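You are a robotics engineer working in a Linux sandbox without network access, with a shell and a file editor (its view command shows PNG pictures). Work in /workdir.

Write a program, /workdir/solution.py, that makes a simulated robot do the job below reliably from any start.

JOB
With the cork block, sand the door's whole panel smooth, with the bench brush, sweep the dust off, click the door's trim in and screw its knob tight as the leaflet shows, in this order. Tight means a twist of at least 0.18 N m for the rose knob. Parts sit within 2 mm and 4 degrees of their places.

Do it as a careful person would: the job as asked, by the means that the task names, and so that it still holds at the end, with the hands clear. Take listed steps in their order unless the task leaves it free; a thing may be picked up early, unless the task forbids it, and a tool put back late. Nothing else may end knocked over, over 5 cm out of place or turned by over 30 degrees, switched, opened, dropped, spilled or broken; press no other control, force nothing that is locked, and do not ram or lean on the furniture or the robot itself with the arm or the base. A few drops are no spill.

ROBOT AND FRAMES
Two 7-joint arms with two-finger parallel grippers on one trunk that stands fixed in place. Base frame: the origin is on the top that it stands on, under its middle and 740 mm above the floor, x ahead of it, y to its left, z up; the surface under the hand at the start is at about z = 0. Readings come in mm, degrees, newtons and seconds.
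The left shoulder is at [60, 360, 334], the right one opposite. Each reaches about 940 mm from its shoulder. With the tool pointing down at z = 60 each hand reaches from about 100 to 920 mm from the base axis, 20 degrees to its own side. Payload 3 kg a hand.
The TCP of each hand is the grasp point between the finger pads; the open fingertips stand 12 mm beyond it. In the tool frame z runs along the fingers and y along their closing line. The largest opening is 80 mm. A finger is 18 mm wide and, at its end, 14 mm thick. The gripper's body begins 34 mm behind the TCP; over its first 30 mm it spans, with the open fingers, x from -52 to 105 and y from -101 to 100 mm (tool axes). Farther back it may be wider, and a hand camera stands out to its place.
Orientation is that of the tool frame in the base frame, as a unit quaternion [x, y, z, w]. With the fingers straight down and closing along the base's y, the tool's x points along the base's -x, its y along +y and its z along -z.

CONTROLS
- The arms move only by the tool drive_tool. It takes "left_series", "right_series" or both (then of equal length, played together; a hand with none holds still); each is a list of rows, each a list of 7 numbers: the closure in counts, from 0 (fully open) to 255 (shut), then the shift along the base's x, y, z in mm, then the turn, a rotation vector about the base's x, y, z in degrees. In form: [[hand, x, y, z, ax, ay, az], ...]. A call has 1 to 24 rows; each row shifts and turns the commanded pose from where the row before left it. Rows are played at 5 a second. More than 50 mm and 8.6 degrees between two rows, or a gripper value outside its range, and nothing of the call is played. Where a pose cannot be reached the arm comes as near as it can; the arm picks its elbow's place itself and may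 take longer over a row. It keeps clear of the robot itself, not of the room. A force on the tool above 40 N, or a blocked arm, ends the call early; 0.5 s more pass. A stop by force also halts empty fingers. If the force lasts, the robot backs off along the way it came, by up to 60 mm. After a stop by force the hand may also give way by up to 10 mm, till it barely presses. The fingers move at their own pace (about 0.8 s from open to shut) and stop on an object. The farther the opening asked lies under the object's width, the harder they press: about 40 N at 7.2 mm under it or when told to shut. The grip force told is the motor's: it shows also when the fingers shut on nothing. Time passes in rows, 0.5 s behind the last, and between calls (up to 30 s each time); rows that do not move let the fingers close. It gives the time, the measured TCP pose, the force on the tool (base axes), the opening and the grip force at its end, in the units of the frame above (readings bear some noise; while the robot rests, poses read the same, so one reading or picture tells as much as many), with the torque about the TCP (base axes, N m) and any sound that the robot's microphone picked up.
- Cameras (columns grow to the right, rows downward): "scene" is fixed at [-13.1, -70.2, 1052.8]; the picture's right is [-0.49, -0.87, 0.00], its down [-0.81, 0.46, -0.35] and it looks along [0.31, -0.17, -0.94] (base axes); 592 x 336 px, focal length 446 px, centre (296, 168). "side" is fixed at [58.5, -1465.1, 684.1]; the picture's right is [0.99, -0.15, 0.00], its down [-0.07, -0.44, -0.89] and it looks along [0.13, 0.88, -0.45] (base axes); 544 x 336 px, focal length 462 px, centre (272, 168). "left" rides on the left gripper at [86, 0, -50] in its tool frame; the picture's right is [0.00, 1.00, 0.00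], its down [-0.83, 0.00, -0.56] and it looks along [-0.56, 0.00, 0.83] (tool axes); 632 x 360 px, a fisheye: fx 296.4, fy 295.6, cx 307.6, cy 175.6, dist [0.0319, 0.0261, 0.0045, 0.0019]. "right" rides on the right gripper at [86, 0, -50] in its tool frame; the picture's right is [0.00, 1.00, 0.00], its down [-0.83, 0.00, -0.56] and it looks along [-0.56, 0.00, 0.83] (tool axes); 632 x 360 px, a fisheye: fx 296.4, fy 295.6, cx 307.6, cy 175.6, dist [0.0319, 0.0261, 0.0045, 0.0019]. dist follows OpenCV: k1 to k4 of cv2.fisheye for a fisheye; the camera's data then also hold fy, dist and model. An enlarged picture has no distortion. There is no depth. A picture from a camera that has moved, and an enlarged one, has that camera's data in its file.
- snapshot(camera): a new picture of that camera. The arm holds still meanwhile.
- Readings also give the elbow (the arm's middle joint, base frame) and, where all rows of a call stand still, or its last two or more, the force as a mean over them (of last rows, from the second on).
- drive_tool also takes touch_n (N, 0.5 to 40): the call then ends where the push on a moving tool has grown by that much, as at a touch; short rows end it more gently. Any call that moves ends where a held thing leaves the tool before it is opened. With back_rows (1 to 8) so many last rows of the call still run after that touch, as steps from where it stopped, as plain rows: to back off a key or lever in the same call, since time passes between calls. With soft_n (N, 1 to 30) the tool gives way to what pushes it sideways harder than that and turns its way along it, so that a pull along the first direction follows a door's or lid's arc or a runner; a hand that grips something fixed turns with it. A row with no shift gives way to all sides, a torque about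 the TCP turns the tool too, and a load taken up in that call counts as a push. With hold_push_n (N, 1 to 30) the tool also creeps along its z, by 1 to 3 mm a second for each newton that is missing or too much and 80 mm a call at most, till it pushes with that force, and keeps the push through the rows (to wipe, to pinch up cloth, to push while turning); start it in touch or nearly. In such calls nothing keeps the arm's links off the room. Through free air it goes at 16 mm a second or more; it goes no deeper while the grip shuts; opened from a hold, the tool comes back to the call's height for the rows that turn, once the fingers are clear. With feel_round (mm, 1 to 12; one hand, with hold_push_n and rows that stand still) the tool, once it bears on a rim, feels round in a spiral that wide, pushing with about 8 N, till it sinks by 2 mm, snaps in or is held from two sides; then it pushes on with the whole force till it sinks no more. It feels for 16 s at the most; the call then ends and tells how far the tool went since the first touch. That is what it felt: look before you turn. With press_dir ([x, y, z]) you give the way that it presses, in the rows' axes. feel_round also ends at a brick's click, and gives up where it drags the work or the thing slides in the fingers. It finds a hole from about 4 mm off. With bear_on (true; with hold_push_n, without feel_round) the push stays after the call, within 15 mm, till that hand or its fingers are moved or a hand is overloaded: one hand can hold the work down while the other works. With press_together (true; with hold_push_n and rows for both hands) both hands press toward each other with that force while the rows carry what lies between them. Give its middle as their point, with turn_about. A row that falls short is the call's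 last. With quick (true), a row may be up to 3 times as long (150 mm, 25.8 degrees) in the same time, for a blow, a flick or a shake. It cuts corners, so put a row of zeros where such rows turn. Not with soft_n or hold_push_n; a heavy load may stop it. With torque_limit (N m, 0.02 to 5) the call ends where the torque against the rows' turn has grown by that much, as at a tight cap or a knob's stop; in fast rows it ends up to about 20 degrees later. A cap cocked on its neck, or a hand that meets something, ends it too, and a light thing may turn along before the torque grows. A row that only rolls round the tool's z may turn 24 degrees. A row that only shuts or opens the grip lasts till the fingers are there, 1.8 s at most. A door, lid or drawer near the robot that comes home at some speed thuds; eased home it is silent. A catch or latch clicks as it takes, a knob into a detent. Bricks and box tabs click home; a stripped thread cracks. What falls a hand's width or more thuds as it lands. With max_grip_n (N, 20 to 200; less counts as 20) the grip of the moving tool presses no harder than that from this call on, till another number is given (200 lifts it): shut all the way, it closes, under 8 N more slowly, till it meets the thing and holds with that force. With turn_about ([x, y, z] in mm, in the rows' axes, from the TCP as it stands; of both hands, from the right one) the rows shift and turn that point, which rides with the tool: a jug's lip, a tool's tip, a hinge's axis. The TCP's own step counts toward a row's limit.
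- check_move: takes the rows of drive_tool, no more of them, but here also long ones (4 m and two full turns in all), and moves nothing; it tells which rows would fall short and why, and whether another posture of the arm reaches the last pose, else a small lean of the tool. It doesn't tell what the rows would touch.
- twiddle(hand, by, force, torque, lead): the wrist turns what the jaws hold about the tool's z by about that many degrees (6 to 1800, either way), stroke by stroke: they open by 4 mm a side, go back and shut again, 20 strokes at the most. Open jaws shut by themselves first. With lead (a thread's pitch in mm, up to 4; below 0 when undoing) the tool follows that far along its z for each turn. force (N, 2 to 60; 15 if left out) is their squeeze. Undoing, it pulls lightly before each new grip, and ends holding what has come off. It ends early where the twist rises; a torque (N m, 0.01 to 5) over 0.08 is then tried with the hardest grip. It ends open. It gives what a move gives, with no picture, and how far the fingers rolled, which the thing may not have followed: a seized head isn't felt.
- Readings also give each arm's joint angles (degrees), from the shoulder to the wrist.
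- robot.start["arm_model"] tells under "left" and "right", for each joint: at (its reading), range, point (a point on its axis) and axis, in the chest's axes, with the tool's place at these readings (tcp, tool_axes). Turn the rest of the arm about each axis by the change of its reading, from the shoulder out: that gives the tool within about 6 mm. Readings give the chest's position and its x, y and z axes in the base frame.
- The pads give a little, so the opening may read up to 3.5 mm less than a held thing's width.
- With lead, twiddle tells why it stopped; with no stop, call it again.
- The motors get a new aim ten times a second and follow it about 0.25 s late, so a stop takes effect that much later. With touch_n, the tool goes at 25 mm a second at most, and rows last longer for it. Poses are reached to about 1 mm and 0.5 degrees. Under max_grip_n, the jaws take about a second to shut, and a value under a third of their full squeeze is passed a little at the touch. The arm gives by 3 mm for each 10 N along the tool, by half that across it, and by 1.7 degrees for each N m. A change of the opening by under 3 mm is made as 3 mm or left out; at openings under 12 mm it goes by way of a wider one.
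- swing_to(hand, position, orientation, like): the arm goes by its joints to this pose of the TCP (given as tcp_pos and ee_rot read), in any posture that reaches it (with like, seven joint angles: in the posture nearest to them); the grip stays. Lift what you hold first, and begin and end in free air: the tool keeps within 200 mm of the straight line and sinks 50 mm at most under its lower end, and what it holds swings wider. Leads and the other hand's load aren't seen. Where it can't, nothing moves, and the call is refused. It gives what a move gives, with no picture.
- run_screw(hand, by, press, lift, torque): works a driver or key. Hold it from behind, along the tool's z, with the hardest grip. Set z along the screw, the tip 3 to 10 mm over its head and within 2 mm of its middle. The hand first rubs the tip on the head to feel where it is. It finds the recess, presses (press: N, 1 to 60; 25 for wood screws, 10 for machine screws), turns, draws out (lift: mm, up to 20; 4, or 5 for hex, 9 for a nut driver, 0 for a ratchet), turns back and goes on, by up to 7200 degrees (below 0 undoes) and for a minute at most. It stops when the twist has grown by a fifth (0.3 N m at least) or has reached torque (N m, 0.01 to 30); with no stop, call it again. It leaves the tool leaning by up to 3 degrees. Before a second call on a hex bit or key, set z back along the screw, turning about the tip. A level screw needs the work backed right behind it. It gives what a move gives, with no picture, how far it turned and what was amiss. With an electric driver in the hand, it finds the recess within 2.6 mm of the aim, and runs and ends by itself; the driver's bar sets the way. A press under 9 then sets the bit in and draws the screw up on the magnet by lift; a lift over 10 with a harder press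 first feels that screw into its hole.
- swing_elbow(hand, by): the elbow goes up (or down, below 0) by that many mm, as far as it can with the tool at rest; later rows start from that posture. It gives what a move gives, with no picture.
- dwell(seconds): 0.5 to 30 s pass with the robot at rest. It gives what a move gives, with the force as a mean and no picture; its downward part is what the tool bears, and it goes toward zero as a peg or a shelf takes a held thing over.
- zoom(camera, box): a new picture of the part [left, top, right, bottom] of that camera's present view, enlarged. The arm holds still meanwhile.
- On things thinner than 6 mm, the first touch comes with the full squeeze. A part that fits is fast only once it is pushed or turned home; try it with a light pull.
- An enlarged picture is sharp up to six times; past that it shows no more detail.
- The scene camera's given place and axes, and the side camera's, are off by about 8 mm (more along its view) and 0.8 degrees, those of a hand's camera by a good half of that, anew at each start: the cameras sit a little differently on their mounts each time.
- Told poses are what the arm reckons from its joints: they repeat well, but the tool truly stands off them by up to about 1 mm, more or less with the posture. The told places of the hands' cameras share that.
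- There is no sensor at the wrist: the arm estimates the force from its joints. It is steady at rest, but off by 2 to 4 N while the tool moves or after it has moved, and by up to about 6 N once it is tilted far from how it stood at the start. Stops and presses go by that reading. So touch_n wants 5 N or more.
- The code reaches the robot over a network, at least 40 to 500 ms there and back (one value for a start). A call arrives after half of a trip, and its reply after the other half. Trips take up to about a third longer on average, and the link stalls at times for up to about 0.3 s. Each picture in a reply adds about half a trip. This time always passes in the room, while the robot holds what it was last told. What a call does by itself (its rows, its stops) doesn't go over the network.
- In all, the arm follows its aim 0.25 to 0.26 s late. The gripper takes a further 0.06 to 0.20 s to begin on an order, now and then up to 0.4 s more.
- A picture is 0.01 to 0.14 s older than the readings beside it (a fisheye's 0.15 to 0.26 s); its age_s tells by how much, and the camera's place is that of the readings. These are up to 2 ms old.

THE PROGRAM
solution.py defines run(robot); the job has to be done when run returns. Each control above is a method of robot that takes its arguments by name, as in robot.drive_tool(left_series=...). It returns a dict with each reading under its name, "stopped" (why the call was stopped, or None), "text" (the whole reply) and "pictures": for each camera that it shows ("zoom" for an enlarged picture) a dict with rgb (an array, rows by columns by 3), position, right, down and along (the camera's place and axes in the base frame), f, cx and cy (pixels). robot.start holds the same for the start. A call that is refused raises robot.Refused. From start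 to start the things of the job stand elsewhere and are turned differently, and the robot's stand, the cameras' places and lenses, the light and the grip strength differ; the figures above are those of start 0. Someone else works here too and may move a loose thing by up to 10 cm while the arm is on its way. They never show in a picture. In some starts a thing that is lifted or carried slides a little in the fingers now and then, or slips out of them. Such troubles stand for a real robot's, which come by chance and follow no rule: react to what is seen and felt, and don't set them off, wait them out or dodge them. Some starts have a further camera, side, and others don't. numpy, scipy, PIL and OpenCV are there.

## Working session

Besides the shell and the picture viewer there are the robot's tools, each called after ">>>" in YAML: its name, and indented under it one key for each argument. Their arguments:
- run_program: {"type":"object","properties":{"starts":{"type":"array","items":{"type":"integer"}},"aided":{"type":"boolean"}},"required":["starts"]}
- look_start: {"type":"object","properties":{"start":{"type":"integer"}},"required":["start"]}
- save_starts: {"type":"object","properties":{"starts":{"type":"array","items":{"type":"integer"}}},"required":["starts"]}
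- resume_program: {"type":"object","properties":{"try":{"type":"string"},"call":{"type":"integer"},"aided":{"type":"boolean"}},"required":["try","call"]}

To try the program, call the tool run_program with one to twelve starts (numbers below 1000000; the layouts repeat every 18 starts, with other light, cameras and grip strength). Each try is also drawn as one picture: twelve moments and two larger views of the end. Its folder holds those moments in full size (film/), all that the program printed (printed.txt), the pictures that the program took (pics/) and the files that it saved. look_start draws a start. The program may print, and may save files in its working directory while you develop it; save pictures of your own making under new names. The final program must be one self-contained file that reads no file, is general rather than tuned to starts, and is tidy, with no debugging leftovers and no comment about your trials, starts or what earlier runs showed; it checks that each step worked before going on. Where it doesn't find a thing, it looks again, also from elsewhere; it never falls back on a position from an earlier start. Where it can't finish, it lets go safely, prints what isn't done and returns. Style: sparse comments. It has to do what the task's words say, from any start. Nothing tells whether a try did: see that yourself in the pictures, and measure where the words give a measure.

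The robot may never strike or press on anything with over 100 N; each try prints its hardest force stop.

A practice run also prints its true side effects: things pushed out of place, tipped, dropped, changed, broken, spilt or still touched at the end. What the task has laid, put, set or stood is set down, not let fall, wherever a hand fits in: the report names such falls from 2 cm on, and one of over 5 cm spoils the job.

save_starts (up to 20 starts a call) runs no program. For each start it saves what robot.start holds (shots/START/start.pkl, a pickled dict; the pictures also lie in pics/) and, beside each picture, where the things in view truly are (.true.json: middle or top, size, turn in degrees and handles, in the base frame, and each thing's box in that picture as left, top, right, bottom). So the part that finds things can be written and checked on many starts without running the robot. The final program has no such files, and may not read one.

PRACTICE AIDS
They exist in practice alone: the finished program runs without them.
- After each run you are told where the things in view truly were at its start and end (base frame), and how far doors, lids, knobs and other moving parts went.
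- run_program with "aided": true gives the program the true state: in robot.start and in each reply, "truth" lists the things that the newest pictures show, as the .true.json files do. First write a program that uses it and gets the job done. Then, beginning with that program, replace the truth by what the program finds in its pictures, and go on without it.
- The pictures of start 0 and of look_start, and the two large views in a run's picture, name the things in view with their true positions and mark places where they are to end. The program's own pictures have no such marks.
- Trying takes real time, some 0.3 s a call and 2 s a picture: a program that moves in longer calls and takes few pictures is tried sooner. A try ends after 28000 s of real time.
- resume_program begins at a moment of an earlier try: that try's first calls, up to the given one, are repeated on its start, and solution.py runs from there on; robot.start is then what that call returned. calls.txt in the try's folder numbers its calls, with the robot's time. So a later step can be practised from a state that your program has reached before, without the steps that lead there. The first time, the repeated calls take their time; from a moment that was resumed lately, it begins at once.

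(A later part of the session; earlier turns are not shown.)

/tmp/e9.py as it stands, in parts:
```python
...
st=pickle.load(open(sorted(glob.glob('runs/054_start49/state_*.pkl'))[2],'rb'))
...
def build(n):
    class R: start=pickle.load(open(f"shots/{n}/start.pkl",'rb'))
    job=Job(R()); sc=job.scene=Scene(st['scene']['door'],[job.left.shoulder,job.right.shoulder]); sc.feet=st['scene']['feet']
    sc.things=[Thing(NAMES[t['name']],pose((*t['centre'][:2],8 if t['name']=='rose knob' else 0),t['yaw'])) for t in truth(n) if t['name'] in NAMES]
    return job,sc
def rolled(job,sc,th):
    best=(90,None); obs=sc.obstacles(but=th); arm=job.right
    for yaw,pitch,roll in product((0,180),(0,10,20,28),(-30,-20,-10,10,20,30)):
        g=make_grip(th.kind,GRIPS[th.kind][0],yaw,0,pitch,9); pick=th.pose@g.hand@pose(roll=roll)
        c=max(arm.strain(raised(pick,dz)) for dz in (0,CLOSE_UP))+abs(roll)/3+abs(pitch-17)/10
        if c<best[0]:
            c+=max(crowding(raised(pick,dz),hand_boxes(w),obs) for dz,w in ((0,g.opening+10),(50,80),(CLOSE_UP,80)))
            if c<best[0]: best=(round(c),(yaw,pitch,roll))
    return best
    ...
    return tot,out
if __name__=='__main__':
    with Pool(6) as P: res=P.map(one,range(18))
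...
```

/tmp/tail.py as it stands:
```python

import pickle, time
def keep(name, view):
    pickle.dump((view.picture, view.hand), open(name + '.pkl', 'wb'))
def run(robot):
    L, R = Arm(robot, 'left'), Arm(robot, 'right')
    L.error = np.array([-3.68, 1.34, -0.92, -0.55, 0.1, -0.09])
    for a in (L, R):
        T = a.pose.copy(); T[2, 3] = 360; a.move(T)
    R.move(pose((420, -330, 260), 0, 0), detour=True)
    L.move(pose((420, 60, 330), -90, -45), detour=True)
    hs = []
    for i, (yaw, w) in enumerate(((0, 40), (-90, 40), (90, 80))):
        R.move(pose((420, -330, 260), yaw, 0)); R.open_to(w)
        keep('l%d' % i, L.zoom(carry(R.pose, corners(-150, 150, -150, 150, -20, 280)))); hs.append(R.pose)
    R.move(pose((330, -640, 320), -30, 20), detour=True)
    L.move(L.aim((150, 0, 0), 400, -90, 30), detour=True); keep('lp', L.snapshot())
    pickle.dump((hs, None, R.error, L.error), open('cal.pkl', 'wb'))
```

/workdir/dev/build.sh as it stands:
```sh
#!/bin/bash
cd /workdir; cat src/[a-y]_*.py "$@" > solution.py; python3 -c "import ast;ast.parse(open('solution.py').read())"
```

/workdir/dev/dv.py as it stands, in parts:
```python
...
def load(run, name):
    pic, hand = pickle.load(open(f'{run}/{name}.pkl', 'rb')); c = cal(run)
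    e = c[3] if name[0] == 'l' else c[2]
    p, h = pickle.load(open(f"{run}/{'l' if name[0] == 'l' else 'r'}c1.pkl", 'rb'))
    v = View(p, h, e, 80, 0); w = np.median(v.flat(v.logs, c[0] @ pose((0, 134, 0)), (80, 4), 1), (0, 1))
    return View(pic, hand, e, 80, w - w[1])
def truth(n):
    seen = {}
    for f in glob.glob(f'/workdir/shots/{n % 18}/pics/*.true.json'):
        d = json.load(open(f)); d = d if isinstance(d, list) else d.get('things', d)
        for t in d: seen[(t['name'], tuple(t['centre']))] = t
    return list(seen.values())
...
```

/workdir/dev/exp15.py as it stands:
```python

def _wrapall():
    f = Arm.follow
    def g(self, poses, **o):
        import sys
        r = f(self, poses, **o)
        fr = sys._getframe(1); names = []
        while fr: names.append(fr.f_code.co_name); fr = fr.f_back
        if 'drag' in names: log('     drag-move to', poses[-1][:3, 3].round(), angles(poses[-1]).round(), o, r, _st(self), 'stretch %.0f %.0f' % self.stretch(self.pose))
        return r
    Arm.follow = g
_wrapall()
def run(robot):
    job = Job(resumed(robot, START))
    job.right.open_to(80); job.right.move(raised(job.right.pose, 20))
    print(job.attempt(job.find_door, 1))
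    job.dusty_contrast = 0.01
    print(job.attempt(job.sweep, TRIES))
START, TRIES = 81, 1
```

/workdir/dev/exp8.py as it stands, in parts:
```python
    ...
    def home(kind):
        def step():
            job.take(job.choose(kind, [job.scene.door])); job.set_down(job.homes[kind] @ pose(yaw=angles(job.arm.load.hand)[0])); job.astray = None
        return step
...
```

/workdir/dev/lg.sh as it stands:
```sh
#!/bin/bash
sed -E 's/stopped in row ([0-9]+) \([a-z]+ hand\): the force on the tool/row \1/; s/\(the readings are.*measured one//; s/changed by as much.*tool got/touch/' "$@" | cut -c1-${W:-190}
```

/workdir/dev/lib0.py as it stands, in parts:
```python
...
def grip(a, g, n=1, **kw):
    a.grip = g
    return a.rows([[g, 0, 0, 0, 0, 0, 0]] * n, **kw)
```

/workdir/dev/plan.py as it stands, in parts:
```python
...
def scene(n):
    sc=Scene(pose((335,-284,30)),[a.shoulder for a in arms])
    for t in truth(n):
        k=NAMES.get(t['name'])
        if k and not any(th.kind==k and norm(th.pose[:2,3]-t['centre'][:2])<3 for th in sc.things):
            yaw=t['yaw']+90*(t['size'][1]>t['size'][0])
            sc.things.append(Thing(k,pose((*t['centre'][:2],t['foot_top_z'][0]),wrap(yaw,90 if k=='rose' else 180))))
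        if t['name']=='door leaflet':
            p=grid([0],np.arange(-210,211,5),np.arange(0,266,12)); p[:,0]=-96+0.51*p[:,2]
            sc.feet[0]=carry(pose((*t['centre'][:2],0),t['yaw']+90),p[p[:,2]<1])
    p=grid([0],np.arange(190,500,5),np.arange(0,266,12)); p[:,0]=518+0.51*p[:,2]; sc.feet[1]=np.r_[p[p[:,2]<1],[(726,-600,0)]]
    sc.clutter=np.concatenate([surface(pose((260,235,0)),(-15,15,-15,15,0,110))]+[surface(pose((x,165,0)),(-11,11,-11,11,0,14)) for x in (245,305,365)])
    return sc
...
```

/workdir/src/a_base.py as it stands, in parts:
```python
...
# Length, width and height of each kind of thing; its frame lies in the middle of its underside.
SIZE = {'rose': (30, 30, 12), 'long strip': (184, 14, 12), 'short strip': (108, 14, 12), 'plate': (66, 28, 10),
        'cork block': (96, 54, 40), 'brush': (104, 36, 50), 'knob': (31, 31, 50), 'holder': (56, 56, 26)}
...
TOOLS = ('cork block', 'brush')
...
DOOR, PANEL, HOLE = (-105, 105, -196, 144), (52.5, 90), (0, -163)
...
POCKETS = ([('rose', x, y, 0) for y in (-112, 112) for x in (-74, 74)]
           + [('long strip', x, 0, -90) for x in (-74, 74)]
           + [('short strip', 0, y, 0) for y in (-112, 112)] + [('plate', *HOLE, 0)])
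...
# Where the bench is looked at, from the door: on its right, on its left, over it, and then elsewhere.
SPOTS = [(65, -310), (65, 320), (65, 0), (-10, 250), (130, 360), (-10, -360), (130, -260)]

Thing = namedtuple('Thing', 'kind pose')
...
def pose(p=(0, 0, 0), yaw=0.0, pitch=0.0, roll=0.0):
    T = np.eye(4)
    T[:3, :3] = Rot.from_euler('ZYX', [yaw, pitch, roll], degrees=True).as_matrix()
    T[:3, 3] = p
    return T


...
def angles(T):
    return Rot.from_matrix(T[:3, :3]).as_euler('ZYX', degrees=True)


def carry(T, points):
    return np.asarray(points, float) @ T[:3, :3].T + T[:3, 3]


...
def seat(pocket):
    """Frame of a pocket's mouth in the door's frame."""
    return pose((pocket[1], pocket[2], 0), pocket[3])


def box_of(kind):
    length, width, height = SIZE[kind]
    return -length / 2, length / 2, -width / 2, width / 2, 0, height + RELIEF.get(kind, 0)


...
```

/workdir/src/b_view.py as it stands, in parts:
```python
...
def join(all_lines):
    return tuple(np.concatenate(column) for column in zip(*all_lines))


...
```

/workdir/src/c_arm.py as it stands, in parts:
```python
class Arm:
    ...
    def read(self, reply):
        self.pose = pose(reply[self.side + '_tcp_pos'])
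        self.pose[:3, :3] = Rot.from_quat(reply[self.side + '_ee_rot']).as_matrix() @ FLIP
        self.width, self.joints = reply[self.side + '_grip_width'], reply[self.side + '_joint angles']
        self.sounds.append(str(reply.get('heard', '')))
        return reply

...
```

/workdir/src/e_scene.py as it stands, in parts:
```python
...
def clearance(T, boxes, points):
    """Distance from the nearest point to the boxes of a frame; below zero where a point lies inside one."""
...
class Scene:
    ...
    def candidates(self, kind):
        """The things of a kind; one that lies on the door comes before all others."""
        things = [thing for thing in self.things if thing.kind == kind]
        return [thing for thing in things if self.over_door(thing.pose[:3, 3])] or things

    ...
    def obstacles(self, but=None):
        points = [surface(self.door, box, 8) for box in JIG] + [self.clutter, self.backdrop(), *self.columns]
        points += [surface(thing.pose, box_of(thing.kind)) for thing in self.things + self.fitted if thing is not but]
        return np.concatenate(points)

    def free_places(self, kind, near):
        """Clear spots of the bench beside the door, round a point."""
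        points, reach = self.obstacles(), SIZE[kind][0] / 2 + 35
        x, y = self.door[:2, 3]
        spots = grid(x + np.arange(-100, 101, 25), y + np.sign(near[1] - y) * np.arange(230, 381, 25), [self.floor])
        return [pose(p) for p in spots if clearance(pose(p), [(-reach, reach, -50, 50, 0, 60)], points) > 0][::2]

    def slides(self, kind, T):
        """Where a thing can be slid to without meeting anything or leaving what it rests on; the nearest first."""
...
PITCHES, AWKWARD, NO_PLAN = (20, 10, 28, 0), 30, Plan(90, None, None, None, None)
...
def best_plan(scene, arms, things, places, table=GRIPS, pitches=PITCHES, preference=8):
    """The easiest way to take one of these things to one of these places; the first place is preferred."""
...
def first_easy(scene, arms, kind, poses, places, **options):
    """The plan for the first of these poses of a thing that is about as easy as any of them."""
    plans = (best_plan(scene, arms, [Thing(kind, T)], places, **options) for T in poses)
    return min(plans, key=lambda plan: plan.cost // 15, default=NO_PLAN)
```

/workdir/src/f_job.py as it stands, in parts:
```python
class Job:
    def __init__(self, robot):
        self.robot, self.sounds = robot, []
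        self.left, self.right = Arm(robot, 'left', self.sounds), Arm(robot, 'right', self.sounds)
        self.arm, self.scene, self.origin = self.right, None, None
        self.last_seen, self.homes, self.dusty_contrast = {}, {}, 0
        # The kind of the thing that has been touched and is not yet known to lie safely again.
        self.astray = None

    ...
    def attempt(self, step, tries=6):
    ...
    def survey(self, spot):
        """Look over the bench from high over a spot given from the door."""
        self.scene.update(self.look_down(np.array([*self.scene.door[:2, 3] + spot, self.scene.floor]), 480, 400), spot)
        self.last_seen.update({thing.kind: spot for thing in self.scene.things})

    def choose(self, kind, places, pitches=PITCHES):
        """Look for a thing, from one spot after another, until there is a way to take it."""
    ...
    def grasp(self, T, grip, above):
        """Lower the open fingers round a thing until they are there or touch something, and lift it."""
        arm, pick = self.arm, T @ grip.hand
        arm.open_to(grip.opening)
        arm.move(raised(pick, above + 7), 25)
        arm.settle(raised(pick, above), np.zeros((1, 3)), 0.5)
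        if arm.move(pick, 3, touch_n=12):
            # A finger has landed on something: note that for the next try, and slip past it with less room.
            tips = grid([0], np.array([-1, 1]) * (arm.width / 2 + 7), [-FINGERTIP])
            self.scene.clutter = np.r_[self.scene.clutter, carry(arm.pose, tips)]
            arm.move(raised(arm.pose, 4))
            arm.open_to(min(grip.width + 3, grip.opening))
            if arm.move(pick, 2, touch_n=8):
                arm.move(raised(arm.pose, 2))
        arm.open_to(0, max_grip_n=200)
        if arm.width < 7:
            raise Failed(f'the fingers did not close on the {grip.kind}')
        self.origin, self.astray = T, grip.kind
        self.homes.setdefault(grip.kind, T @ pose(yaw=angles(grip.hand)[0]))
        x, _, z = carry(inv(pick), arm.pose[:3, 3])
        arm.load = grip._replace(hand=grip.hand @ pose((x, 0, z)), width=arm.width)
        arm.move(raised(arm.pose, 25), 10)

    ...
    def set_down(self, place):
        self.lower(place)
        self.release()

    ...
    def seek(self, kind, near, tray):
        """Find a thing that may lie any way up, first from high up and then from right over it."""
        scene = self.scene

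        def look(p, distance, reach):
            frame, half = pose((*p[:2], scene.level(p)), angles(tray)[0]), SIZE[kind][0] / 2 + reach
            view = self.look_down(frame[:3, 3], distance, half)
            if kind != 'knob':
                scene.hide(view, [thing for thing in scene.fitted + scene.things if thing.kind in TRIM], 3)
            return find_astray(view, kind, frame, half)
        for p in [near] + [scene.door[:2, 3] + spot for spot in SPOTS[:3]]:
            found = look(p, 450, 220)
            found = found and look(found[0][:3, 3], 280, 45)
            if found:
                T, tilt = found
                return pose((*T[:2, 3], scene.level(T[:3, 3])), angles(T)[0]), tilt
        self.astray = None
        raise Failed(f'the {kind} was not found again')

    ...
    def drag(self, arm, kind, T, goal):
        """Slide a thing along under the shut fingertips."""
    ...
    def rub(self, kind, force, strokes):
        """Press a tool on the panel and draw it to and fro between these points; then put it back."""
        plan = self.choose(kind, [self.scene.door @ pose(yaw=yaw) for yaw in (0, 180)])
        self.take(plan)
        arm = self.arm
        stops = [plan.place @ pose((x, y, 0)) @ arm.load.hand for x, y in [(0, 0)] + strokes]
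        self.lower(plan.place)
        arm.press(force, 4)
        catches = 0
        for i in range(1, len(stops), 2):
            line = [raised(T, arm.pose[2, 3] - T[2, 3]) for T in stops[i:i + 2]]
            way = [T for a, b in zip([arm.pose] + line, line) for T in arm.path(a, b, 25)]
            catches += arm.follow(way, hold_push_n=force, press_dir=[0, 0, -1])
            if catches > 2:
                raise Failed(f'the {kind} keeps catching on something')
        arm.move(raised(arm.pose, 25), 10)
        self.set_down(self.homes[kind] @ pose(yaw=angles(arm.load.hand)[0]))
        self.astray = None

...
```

```bash
cd /workdir && W=220 dev/lg.sh $(ls -d runs/* | tail -1)/log.txt
```

```text
== call 2 t183 g
    swing l t220 p[209.7   8.1 360. ] a[-79.8  20.    0.2] F[ 0 -2  0] w80.0 q[ 56 -18  12 131  -1  86 -13]
door [ 334.34 -283.7    29.98] [-0.05  0.12  0.02] [ 4.61  5.39  6.85 -0.04 -0.11  0.14] [ 1.66  0.01 -2.7   0.08 -0.2  -0.49]
== call 36 t232 sweep
    swing l t243 p[339.8 619.9 359.9] a[30.1 20.   0. ] F[ 0 -1  0] w80.0 q[-51 -18   9 131  -1  86 -12]
    swing r t245 p[ 374.7 -576.9  360.1] a[-21.6  20.2  -0.1] F[ 2 -2  1] w79.6 q[-45 -18  12 131  -1  86 -13]
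    swing r t255 p[441.2  36.3 390.7] a[-0.1 33.9 -0.3] F[2 0 1] w79.6 q[ 20  16  21  89  16 102  41]
    swing l t276 p[372.8 140.1 359.9] a[-47.9  19.8   0. ] F[ 1 -1  1] w80.0 q[ 25 -18  11 131  -1  86 -13]
    swing r t287 p[ 320.4 -639.4  360.2] a[-34.   19.9  -0.1] F[4 1 1] w79.6 q[-56 -18  10 131  -1  86 -13]
     drag-move to [ 101. -569.   96.] [-90.  32.   0.] {} False r t300 p[ 100.1 -568.    96.1] a[-89.9  32.2   0.2] F[ 4 -3  3] w0.0 q[-74  -6  -8 168   4  50   4] stretch 247 7
     drag-move to [ 101. -569.   43.] [-90.  32.   0.] {'touch_n': 6} True r t304 p[  99.7 -568.7   65.1] a[-89.7  32.2   0.3] F[ 4 -1  3] w0.0 q[-73   2  -8 167   7  43   2] stretch 251 7
     drag-move to [  48. -599.   65.] [-90.  32.   0.] {'hold_push_n': 7, 'press_dir': [0, 0, -1]} False r t308 p[  47.8 -598.7   65. ] a[-89.7  32.2   0.3] F[4 0 5] w0.0 q[-77   5 -14 162   0  45  -2] stretch 279 -2
     drag-move to [  48. -599.  105.] [-90.  32.   0.] {} False r t309 p[  47.6 -598.   104.1] a[-89.9  32.2   0.2] F[ 3 -4  0] w0.0 q[-78  -4 -15 163  -3  53   0] stretch 274 -2
  dragged [ 101. -570.   -0.] [  49. -600.   -0.] r t309 p[  47.6 -598.   104.1] a[-89.9  32.2   0.2] F[ 3 -4  0] w0.0 q[-78  -4 -15 163  -3  53   0]
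plan brush right cost 19 at [  58. -594.   -0.] 30 grip [ 0.  0. 42.] [180.  28.] 54 to [ 334. -284.] 180
  took, close-up shift [-5.   0.6  0. ] r t339 p[  53.4 -592.2   66.7] a[-149.7   27.8    0.2] F[ 1 -2 -2] w35.6 q[-79  -2 -20 171  38  35  14]
  lowered 0.5 r t349 p[ 333.7 -284.    73.2] a[-0.  28.2 -0.1] F[1 0 1] w35.6 q[-22   7  34 158   3  44  10]
    press 7  r t350 p[ 333.9 -284.1   72.9] a[-0.  28.1 -0.1] F[1 0 6] w35.6 q[-22   7  34 158   3  44  10] 
  lowered -0.2 r t377 p[  53.6 -592.6   42.5] a[-149.9   28.    -0. ] F[1 0 1] w35.6 q[-69   7 -27 168  50  34   5]
  panel [ 0.  30.8]
```

```bash
cd /workdir && sed -i 's/(130, 360), (-10, -360), (130, -260)\]/(130, 360), (-90, -360), (130, -260)]/' src/a_base.py && grep -n "^SPOTS" src/a_base.py && cat > /tmp/e11.py <<'E'
exec(open('/tmp/e9.py').read().split('def rolled')[0])
import time
def feet_for(n,sc):
    L=[t for t in truth(n) if t['name']=='door leaflet']
    return L
def one(n):
    job,sc=build(n); out=[]; allth=sc.things; tot=0; arms={job.right:0,job.left:0}; rng=np.random.default_rng(n)
    for th0 in allth:
        kind=th0.kind
        if kind in TOOLS or kind=='holder': continue
        rest=[t for t in allth if t is not th0 and not (kind=='knob' and t.kind=='holder')]
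        if kind=='knob': pl=[sc.door@pose((*HOLE,6),yaw) for yaw in range(0,360,15)]
        else:
            pk=[p for p in POCKETS if p[0]==kind]; pk=pk[rng.integers(len(pk))]
            pl=[sc.door@seat(pk)@pose(yaw=yaw) for yaw in range(0, 360, 90 if kind == 'rose' else 180)]
        # what is fitted earlier is gone from the bench
        order=['rose','long strip','short strip','plate','knob']
        rest=[t for t in rest if t.kind not in order[:order.index(kind)]]
        for a in range(0,360,45):
            T=pose(carry(pose(yaw=a+rng.uniform(0,45)),(rng.uniform(60,100),0,0)))@th0.pose; sc.things=rest
            B=pose((*T[:2,3],0),angles(T)[0])
            if clearance(B,[(*box_of('holder' if kind=='knob' else kind)[:4],0,30)],sc.obstacles())<2 or T[1,3]<-730: continue
            tot+=1; th=Thing(kind,T); sc.things=rest+[th]+([Thing('holder',B)] if kind=='knob' else [])
            p=best_plan(sc,arms,[th],pl,pitches=(*PITCHES,38) if kind=='knob' else PITCHES)
            if p.cost>AWKWARD:
                a1=a2=NO_PLAN
                if kind!='knob':
                    a1=best_plan(sc,arms,[th],sc.free_places(kind,T[:3,3]),pitches=(*PITCHES,-10,-20))
                    if a1.cost>AWKWARD:
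                        sc.things=rest; a2=first_easy(sc,arms,kind,sc.slides(kind,T),pl)
                if min(a1.cost,a2.cost)>AWKWARD: out.append(f"{n} {kind} {T[:2,3].round()} {angles(T)[0]:.0f} direct {p.cost:.0f} aside {a1.cost:.0f} slide {a2.cost:.0f}")
    return tot,out
if __name__=='__main__':
    with Pool(2) as P: res=P.map(one,range(18))
    print(sum(r[0] for r in res)); print('\n'.join(l for r in res for l in r[1]))
    print(np.concatenate(list(st['scene']['feet'].values()))[::12,:2].round().tolist())
E
OMP_NUM_THREADS=1 timeout 570 python /tmp/e11.py
```

```text
54:SPOTS = [(65, -310), (65, 320), (65, 0), (-10, 250), (130, 360), (-90, -360), (130, -260)]
880
0 rose [568. -36.] -117 direct 90 aside 90 slide 90
0 rose [636.   2.] -117 direct 90 aside 90 slide 90
3 rose [573. -75.] -82 direct 90 aside 90 slide 90
3 rose [595. -10.] -82 direct 90 aside 90 slide 90
3 rose [455. -55.] -60 direct 32 aside 90 slide 58
3 long strip [332. -97.] -3 direct 66 aside 90 slide 42
5 rose [562.  -3.] -65 direct 90 aside 90 slide 90
5 rose [596. -11.] -65 direct 90 aside 90 slide 90
7 rose [561. -17.] -83 direct 90 aside 90 slide 90
7 rose [549. -58.] -83 direct 90 aside 90 slide 90
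8 rose [562. -58.] -61 direct 90 aside 90 slide 90
9 rose [571.  -9.] -101 direct 90 aside 90 slide 90
9 rose [551. -65.] -68 direct 90 aside 90 slide 90
9 rose [588. -13.] -68 direct 90 aside 90 slide 90
10 rose [554.   4.] -86 direct 90 aside 90 slide 45
10 long strip [391. -88.] 2 direct 45 aside 44 slide 50
11 rose [617.  -7.] -58 direct 90 aside 90 slide 90
11 rose [545. -83.] -58 direct 90 aside 90 slide 90
11 rose [616. -66.] -58 direct 90 aside 90 slide 90
12 rose [571. -76.] -76 direct 90 aside 90 slide 90
12 long strip [348. -81.] 3 direct 59 aside 58 slide 35
13 knob [ 588. -413.] -99 direct 90 aside 90 slide 90
15 rose [568. -70.] -119 direct 90 aside 90 slide 90
15 rose [607. -47.] -119 direct 90 aside 90 slide 90
16 rose [540. -31.] -98 direct 90 aside 90 slide 90
16 rose [549. -43.] -98 direct 90 aside 90 slide 90
17 rose [578. -26.] -110 direct 90 aside 90 slide 90
17 rose [617.  -9.] -110 direct 90 aside 90 slide 90
[[487.0, -408.0], [487.0, -360.0], [491.0, -312.0], [491.0, -264.0], [495.0, -216.0], [495.0, -168.0], [499.0, -108.0], [499.0, -60.0], [503.0, 4.0], [727.0, -727.0], [727.0, -679.0], [727.0, -631.0], [727.0, -583.0], [727.0, -535.0], [727.0, -487.0], [727.0, -439.0], [487.0, -383.0], [487.0, -335.0], [491.0, -287.0], [491.0, -239.0]]
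```

```bash
cd /workdir && python - <<'E'
s=open('dev/exp15.py').read()
s=s.replace("""    print(job.attempt(job.sweep, TRIES))
START, TRIES = 81, 1""","""    job.astray = 'brush'
    print(job.attempt(job.sweep, TRIES))
    sc = job.scene
    for dy in (45, -45):
        job.survey(SPOTS[0]); th = sc.candidates('cork block')[0]; sc.things = [t for t in sc.things if t is not th]
        end = th.pose @ pose((0, -dy, 0)); job.drag(job.right, 'cork block', th.pose, end)
        job.survey(SPOTS[0]); print(th.pose[:2, 3].round(), end[:2, 3].round(), [(t.pose[:2, 3].round(), angles(t.pose)[0].round()) for t in sc.candidates('cork block')])
START, TRIES = 81, 3""")
open('dev/exp16.py','w').write(s)
E
dev/build.sh dev/tail.py dev/exp16.py
```

```text
(no output)
```

>>> resume_program:
  try: "062_start81"
  call: 181
  aided: true

```text
start 81: the program ran to its end; ended at 619 s after 131 calls; force stops 0; side effects: none; picture: runs/065_start81/film.png
truly, at the start (base frame, mm): cork block middle [309.0, -590.0, 20.0], turned 17.0 degrees; rough door paint middle [335.0, -284.0, 31.0], turned -90.0 degrees; bench brush middle [161.0, -609.0, 25.0], turned 29.0 degrees; door dust middle [335.0, -284.0, 31.0], turned -90.0 degrees; leaf backplate middle [561.0, -619.0, 6.0], turned -88.0 degrees; corner rose middle [404.0, 117.0, 10.0], turned -91.0 degrees; corner rose middle [353.0, 88.0, 10.0], turned -122.0 degrees; corner rose middle [532.0, 65.0, 10.0], turned -101.0 degrees; corner rose middle [519.0, 11.0, 10.0], turned -68.0 degrees; long beading strip middle [365.0, -73.0, 8.0], turned -5.0 degrees; long beading strip middle [346.0, -13.0, 8.0], turned 4.0 degrees; short beading strip middle [259.0, 36.0, 8.0], turned -92.0 degrees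; short beading strip middle [244.0, 90.0, 8.0], turned -76.0 degrees; rose knob middle [496.0, -539.0, 33.0], turned -76.0 degrees; knob holder middle [496.0, -539.0, 13.0], turned -76.0 degrees; door leaflet middle [590.0, -245.0, 133.0], turned -96.0 degrees
truly, at the end (base frame, mm): cork block middle [311.0, -588.0, 20.0], turned 19.0 degrees; rough door paint middle [335.0, -284.0, 31.0], turned -90.0 degrees; bench brush middle [112.0, -599.0, 18.0], turned 29.0 degrees; door dust middle [335.0, -284.0, 31.0], turned -90.0 degrees; leaf backplate middle [561.0, -619.0, 6.0], turned -88.0 degrees; corner rose middle [404.0, 117.0, 10.0], turned -91.0 degrees; corner rose middle [353.0, 88.0, 10.0], turned -122.0 degrees; corner rose middle [532.0, 65.0, 10.0], turned -101.0 degrees; corner rose middle [519.0, 11.0, 10.0], turned -68.0 degrees; long beading strip middle [365.0, -73.0, 8.0], turned -5.0 degrees; long beading strip middle [346.0, -13.0, 8.0], turned 4.0 degrees; short beading strip middle [259.0, 36.0, 8.0], turned -92.0 degrees; short beading strip middle [244.0, 90.0, 8.0], turned -76.0 degrees; rose knob middle [496.0, -539.0, 33.0], turned -76.0 degrees; foam roller middle [385.0, 570.0, 50.0], turned 0.0 degrees; rose sleeve middle [285.0, 670.0, 48.0], turned 0.0 degrees
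True
Trouble: the brush was not found again
Trouble: no brush was seen that can be taken
Trouble: no brush was seen that can be taken
False
[ 311. -587.] [ 324. -630.] [(array([ 322., -627.]), np.float64(15.0))]
[ 323. -625.] [ 311. -582.] [(array([ 310., -586.]), np.float64(18.0))]
```

```bash
cd /workdir && W=200 dev/lg.sh $(ls -d runs/* | tail -1)/log.txt | grep -v swing
```

```text
== call 2 t373 g
door [ 334.13 -283.63   29.98] [-0.    0.1   0.01] [ 4.63  5.16  6.81 -0.09 -0.1   0.14] [ 1.95 -0.08 -2.9   0.21 -0.29 -0.48]
== call 36 t422 retrieve brush
TROUBLE Failed('the brush was not found again') r t455 p[ 441.6 -283.1  389.8] a[-0.  33.8  0.4] F[ 1 -1  2] w79.6 q[  6  -8   2 117   5 104   8]
== call 54 t457 sweep
TROUBLE Failed('no brush was seen that can be taken') r t508 p[ 506.8 -543.5  390.2] a[-0.3 34.2 -0.2] F[0 1 2] w79.6 q[-43   9  28  98 -13 107 -14]
== call 81 t511 sweep
TROUBLE Failed('no brush was seen that can be taken') r t563 p[ 505.7 -543.1  390.1] a[ 0.3 34.1  0.1] F[1 0 2] w79.6 q[-45   9  30  98 -13 107 -15]
     drag-move to [ 307. -585.   99.] [-30.  20.  -0.] {} False r t574 p[ 307.1 -583.9   99.9] a[-29.6  20.1   0. ] F[2 0 1] w0.0 q[-60   3  19 155  -7  43  -6] stretch 321 -11
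     drag-move to [ 307. -585.   46.] [-30.  20.  -0.] {'touch_n': 6} True r t580 p[ 307.2 -584.8   54.2] a[-30.1  20.1   0.1] F[ 1 -2  3] w0.0 q[-62  12  19 154 -14  36   0] stretch 326 -10
     drag-move to [ 320. -628.   54.] [-30.  20.   0.] {'hold_push_n': 7, 'press_dir': [0, 0, -1]} False r t583 p[ 320.  -627.    54.2] a[-30.2  20.2   0.1] F[0 2 9] w0.0 q[-62  16  16 146 -16  39  -2
     drag-move to [ 320. -627.   94.] [-30.  20.   0.] {} False r t585 p[ 319.7 -627.3   92.4] a[-30.1  20.1   0.1] F[0 0 2] w0.0 q[-63   9  18 148 -11  44  -5] stretch 359 -14
  dragged [ 311. -587.   -0.] [ 324. -630.   -0.] r t585 p[ 319.7 -627.3   92.4] a[-30.1  20.1   0.1] F[0 0 2] w0.0 q[-63   9  18 148 -11  44  -5]
     drag-move to [ 321. -622.   99.] [-60.  20.   0.] {} False r t602 p[ 322.1 -621.7   99.9] a[-60.   20.1  -0. ] F[1 0 3] w0.0 q[-62   7  16 148   4  44  10] stretch 357 13
     drag-move to [ 321. -622.   46.] [-60.  20.   0.] {'touch_n': 6} True r t607 p[ 322.2 -622.2   54.2] a[-59.9  20.    0.1] F[3 0 1] w0.0 q[-66  16  18 147  -1  37  13] stretch 361 12
     drag-move to [ 310. -579.   54.] [-60.  20.   0.] {'hold_push_n': 7, 'press_dir': [0, 0, -1]} False r t610 p[ 310.2 -579.7   54.5] a[-59.9  19.8   0. ] F[ 3 -3  8] w0.0 q[-64  12  20 155   2  34 
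     drag-move to [ 310. -580.   94.] [-60.  20.   0.] {} False r t612 p[ 310.1 -578.4   93.2] a[-59.9  20.    0.1] F[3 1 3] w0.0 q[-64   4  21 155   7  41  11] stretch 317 16
  dragged [ 323. -625.   -0.] [ 311. -582.   -0.] r t612 p[ 310.1 -578.4   93.2] a[-59.9  20.    0.1] F[3 1 3] w0.0 q[-64   4  21 155   7  41  11]
```

```bash
cd /workdir && sed -i 's/for spot in SPOTS\[:3\]\]:/for spot in SPOTS]:/' src/f_job.py && grep -n "for spot in SPOTS" src/f_job.py && python - <<'E'
s=open('dev/exp16.py').read()
s=s.replace("for dy in (45, -45):","for dy in ():").replace("START, TRIES = 81, 3","START, TRIES = 81, 2")
open('dev/exp16.py','w').write(s)
E
dev/build.sh dev/tail.py dev/exp16.py
```

```text
250:        for p in [near] + [scene.door[:2, 3] + spot for spot in SPOTS]:
```

>>> resume_program:
  try: "062_start81"
  call: 181
  aided: true

```text
start 81: the program ran to its end; ended at 675 s after 150 calls; force stops 0; side effects: none; picture: runs/066_start81/film.png
truly, at the start (base frame, mm): cork block middle [309.0, -590.0, 20.0], turned 17.0 degrees; rough door paint middle [335.0, -284.0, 31.0], turned -90.0 degrees; bench brush middle [161.0, -609.0, 25.0], turned 29.0 degrees; door dust middle [335.0, -284.0, 31.0], turned -90.0 degrees; leaf backplate middle [561.0, -619.0, 6.0], turned -88.0 degrees; corner rose middle [404.0, 117.0, 10.0], turned -91.0 degrees; corner rose middle [353.0, 88.0, 10.0], turned -122.0 degrees; corner rose middle [532.0, 65.0, 10.0], turned -101.0 degrees; corner rose middle [519.0, 11.0, 10.0], turned -68.0 degrees; long beading strip middle [365.0, -73.0, 8.0], turned -5.0 degrees; long beading strip middle [346.0, -13.0, 8.0], turned 4.0 degrees; short beading strip middle [259.0, 36.0, 8.0], turned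 -92.0 degrees; short beading strip middle [244.0, 90.0, 8.0], turned -76.0 degrees; rose knob middle [496.0, -539.0, 33.0], turned -76.0 degrees; knob holder middle [496.0, -539.0, 13.0], turned -76.0 degrees; door leaflet middle [590.0, -245.0, 133.0], turned -96.0 degrees
truly, at the end (base frame, mm): cork block middle [311.0, -590.0, 20.0], turned 17.0 degrees; rough door paint middle [335.0, -284.0, 31.0], turned -90.0 degrees; bench brush middle [112.0, -598.0, 25.0], turned 29.0 degrees; door dust middle [335.0, -284.0, 31.0], turned -90.0 degrees; leaf backplate middle [561.0, -619.0, 6.0], turned -88.0 degrees; corner rose middle [404.0, 117.0, 10.0], turned -91.0 degrees; corner rose middle [353.0, 88.0, 10.0], turned -122.0 degrees; corner rose middle [532.0, 65.0, 10.0], turned -101.0 degrees; corner rose middle [519.0, 11.0, 10.0], turned -68.0 degrees; long beading strip middle [365.0, -73.0, 8.0], turned -5.0 degrees; long beading strip middle [346.0, -13.0, 8.0], turned 4.0 degrees; short beading strip middle [259.0, 36.0, 8.0], turned -92.0 degrees; short beading strip middle [244.0, 90.0, 8.0], turned -76.0 degrees; rose knob middle [496.0, -539.0, 33.0], turned -76.0 degrees; door leaflet middle [590.0, -245.0, 133.0], turned -96.0 degrees; foam roller middle [385.0, 570.0, 50.0], turned 0.0 degrees
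True
True
```

```bash
cd /workdir && W=200 dev/lg.sh $(ls -d runs/* | tail -1)/log.txt | grep -v swing
```

```text
== call 2 t373 g
door [ 334.18 -283.62   29.98] [0.01 0.1  0.02] [ 4.7   5.25  6.9  -0.11 -0.12  0.15] [ 1.43  0.03 -2.83  0.08 -0.17 -0.49]
== call 36 t421 retrieve brush
  seek brush [ 113.7 -597.7   -0. ] -151 tilt 90
  picked up [20.  0. 29.] [ 0. 28.] dz -0.1 r t495 p[  96.3 -607.4   53.6] a[-150.8   27.9   -0. ] F[ 4  0 -1] w50.2 q[-80   4  -8 168  51  33  14]
  lowered -0.1 r t508 p[ 360.2 -263.6   58.6] a[90.  27.8  0. ] F[-1  0  0] w50.2 q[-25  13  47 157 -58  42 -14]
  seek brush [ 369.2 -279.6   29.9] 91 tilt 90
  picked up [35.  0. 26.] [0. 0.] dz 0.4 r t540 p[ 369.1 -244.7   81.4] a[91.1 -0.1  0.2] F[ 1 -1 -1] w49.4 q[ 41   1 -20 168   2  12 -72]
  lowered -1.2 l t579 p[ 368.5 -244.2   67.7] a[-89.4  -0.7  -0.2] F[-2 -2 -1] w35.6 q[ 38  48  28  95 -29  44 -10]
  seek brush [ 369.2 -276.6   29.9] 90 tilt 0
== call 119 t602 sweep
plan brush right cost 4 at [ 370. -277.   30.] -90 grip [ 0.  0. 40.] [ 0. 10.] 54 to [ 334. -284.] 0
  took, close-up shift [-1.  2.  0.] r t625 p[ 368.3 -275.5   95.2] a[-90.   10.1   0.2] F[ 1 -1  0] w35.6 q[ -5  -4  25 169  45  16  67]
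  lowered -0.1 r t633 p[ 335.  -283.2   69.9] a[-0.1 10.  -0.1] F[ 3 -1  2] w35.6 q[ -5   0  21 170   8  21   8]
    press 7  r t634 p[ 335.1 -283.2   69.8] a[-0.1 10.  -0.1] F[ 2 -1  5] w35.6 q[ -5   0  21 169   8  21   8] 
  lowered 0.0 r t664 p[ 113.8 -597.7   40. ] a[-151.2   10.1   -0. ] F[0 0 1] w35.6 q[-150  -66  105  171  103   74   10]
   note ['right hand out of reach, approached as far as the arm can: row 1 (row 1: joint 4 at its end (1 is at the shoulder); short by 11.0 mm and 0.0 degrees)']
   note ['right hand out of reach, approached as far as the arm can: row 1 (row 1: joint 4 at its end (1 is at the shoulder); short by 16.0 mm and 5.0 degrees)']
   SHORT [ 377. -284.  200.] [ 0. 34.  0.] r t669 p[ 116.3 -597.5  108.9] a[-149.3   10.1   -0.7] F[2 0 0] w54.6 q[-141  -80   89  174   90   90   15]
  panel [ 0.  30.7]
```

```bash
cd /workdir && python - <<'E'
p='src/f_job.py'; s=open(p).read()
s=s.replace("self.homes.setdefault(grip.kind, T @ pose(yaw=angles(grip.hand)[0]))","self.homes.setdefault(grip.kind, pose(T[:3, 3], *angles(pick)))")
s=s.replace("""        plan = self.choose(kind, [self.scene.door @ pose(yaw=yaw) for yaw in (0, 180)])
""","""        pitches = [angles(self.homes[kind])[1]] if kind in self.homes else PITCHES
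        plan = self.choose(kind, [self.scene.door @ pose(yaw=yaw) for yaw in (0, 180)], pitches)
""")
s=s.replace("""        self.set_down(self.homes[kind] @ pose(yaw=angles(arm.load.hand)[0]))
""","""        home = self.homes[kind]
        self.set_down(pose(home[:3, 3], angles(home)[0] - angles(arm.load.hand)[0]))
""")
s=s.replace("""        self.last_seen, self.homes, self.dusty_contrast = {}, {}, 0
""","""        self.last_seen, self.dusty_contrast = {}, 0
        # For each kind: where it was first taken from, and how the hand was turned there.
        self.homes = {}
""")
open(p,'w').write(s)
E
grep -n "homes" src/*.py; dev/build.sh dev/tail.py dev/exp16.py
```

```text
src/f_job.py:10:        self.homes = {}
src/f_job.py:22:        if kind in TOOLS and kind in self.homes:
src/f_job.py:23:            return {min(arms, key=lambda arm: norm(self.homes[kind][:3, 3] - arm.shoulder)): 0}
src/f_job.py:201:        self.homes.setdefault(grip.kind, pose(T[:3, 3], *angles(pick)))
src/f_job.py:378:        pitches = [angles(self.homes[kind])[1]] if kind in self.homes else PITCHES
src/f_job.py:393:        home = self.homes[kind]
```

>>> resume_program:
  try: "062_start81"
  call: 181
  aided: true

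```text
start 81: the program ran to its end; ended at 680 s after 152 calls; force stops 0; side effects: none; picture: runs/067_start81/film.png
truly, at the start (base frame, mm): cork block middle [309.0, -590.0, 20.0], turned 17.0 degrees; rough door paint middle [335.0, -284.0, 31.0], turned -90.0 degrees; bench brush middle [161.0, -609.0, 25.0], turned 29.0 degrees; door dust middle [335.0, -284.0, 31.0], turned -90.0 degrees; leaf backplate middle [561.0, -619.0, 6.0], turned -88.0 degrees; corner rose middle [404.0, 117.0, 10.0], turned -91.0 degrees; corner rose middle [353.0, 88.0, 10.0], turned -122.0 degrees; corner rose middle [532.0, 65.0, 10.0], turned -101.0 degrees; corner rose middle [519.0, 11.0, 10.0], turned -68.0 degrees; long beading strip middle [365.0, -73.0, 8.0], turned -5.0 degrees; long beading strip middle [346.0, -13.0, 8.0], turned 4.0 degrees; short beading strip middle [259.0, 36.0, 8.0], turned -92.0 degrees; short beading strip middle [244.0, 90.0, 8.0], turned -76.0 degrees; rose knob middle [496.0, -539.0, 33.0], turned -76.0 degrees; knob holder middle [496.0, -539.0, 13.0], turned -76.0 degrees; door leaflet middle [590.0, -245.0, 133.0], turned -96.0 degrees
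truly, at the end (base frame, mm): cork block middle [311.0, -590.0, 20.0], turned 17.0 degrees; rough door paint middle [335.0, -284.0, 31.0], turned -90.0 degrees; bench brush middle [114.0, -599.0, 25.0], turned 29.0 degrees; door dust middle [335.0, -284.0, 31.0], turned -90.0 degrees; leaf backplate middle [561.0, -619.0, 6.0], turned -88.0 degrees; corner rose middle [404.0, 117.0, 10.0], turned -91.0 degrees; corner rose middle [353.0, 88.0, 10.0], turned -122.0 degrees; corner rose middle [532.0, 65.0, 10.0], turned -101.0 degrees; corner rose middle [519.0, 11.0, 10.0], turned -68.0 degrees; long beading strip middle [365.0, -73.0, 8.0], turned -5.0 degrees; long beading strip middle [346.0, -13.0, 8.0], turned 4.0 degrees; short beading strip middle [259.0, 36.0, 8.0], turned -92.0 degrees; short beading strip middle [244.0, 90.0, 8.0], turned -76.0 degrees; rose knob middle [496.0, -539.0, 33.0], turned -76.0 degrees; door leaflet middle [590.0, -245.0, 133.0], turned -96.0 degrees; foam roller middle [385.0, 570.0, 50.0], turned 0.0 degrees
True
True
```

```bash
cd /workdir && W=200 dev/lg.sh $(ls -d runs/* | tail -1)/log.txt | grep -v swing | tail -9
```

```text
  lowered -2.6 l t584 p[ 367.3 -245.2   66.3] a[-88.1  -0.5  -0.2] F[ 1 -2 -1] w35.6 q[ 38  48  28  95 -29  45  -8]
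  seek brush [ 368.1 -274.7   29.9] 91 tilt 0
== call 120 t606 sweep
plan brush right cost 6 at [ 369. -275.   30.] -88 grip [ 0.  0. 42.] [ 0. 28.] 54 to [ 334. -284.] 0
  took, close-up shift [-1.  1.  0.] r t630 p[ 367.1 -273.7   97.3] a[-89.2  28.2   0. ] F[5 0 1] w35.6 q[ -1  -3  12 165  69  31  36]
  lowered 0.3 r t638 p[ 335.5 -283.1   72.2] a[ 0.4 28.2  0.1] F[3 0 2] w35.6 q[  0   6  13 158   6  44   7]
    press 7  r t640 p[ 335.5 -283.1   72.2] a[ 0.4 28.2  0.1] F[2 0 5] w35.6 q[  0   6  13 158   6  44   7] 
  lowered -0.1 r t667 p[ 114.  -597.9   41.8] a[-151.1   27.8   -0.2] F[2 0 1] w35.6 q[-66   6 -16 168  61  32   9]
  panel [ 0.  30.6]
```

```bash
cd /workdir && dev/build.sh && rm -rf /tmp/src_068 && cp -r src /tmp/src_068 && awk 'length>120' solution.py; grep -c "pickle" solution.py; tail -5 solution.py
```

```text
0
    while steps and job.attempt(steps[0][1]):
        steps.pop(0)
    job.astray = None
    job.attempt(lambda: job.travel(job.arm.rest), 2)
    print('Not done: ' + '; '.join(name for name, _ in steps) if steps else 'The job is done.')
```

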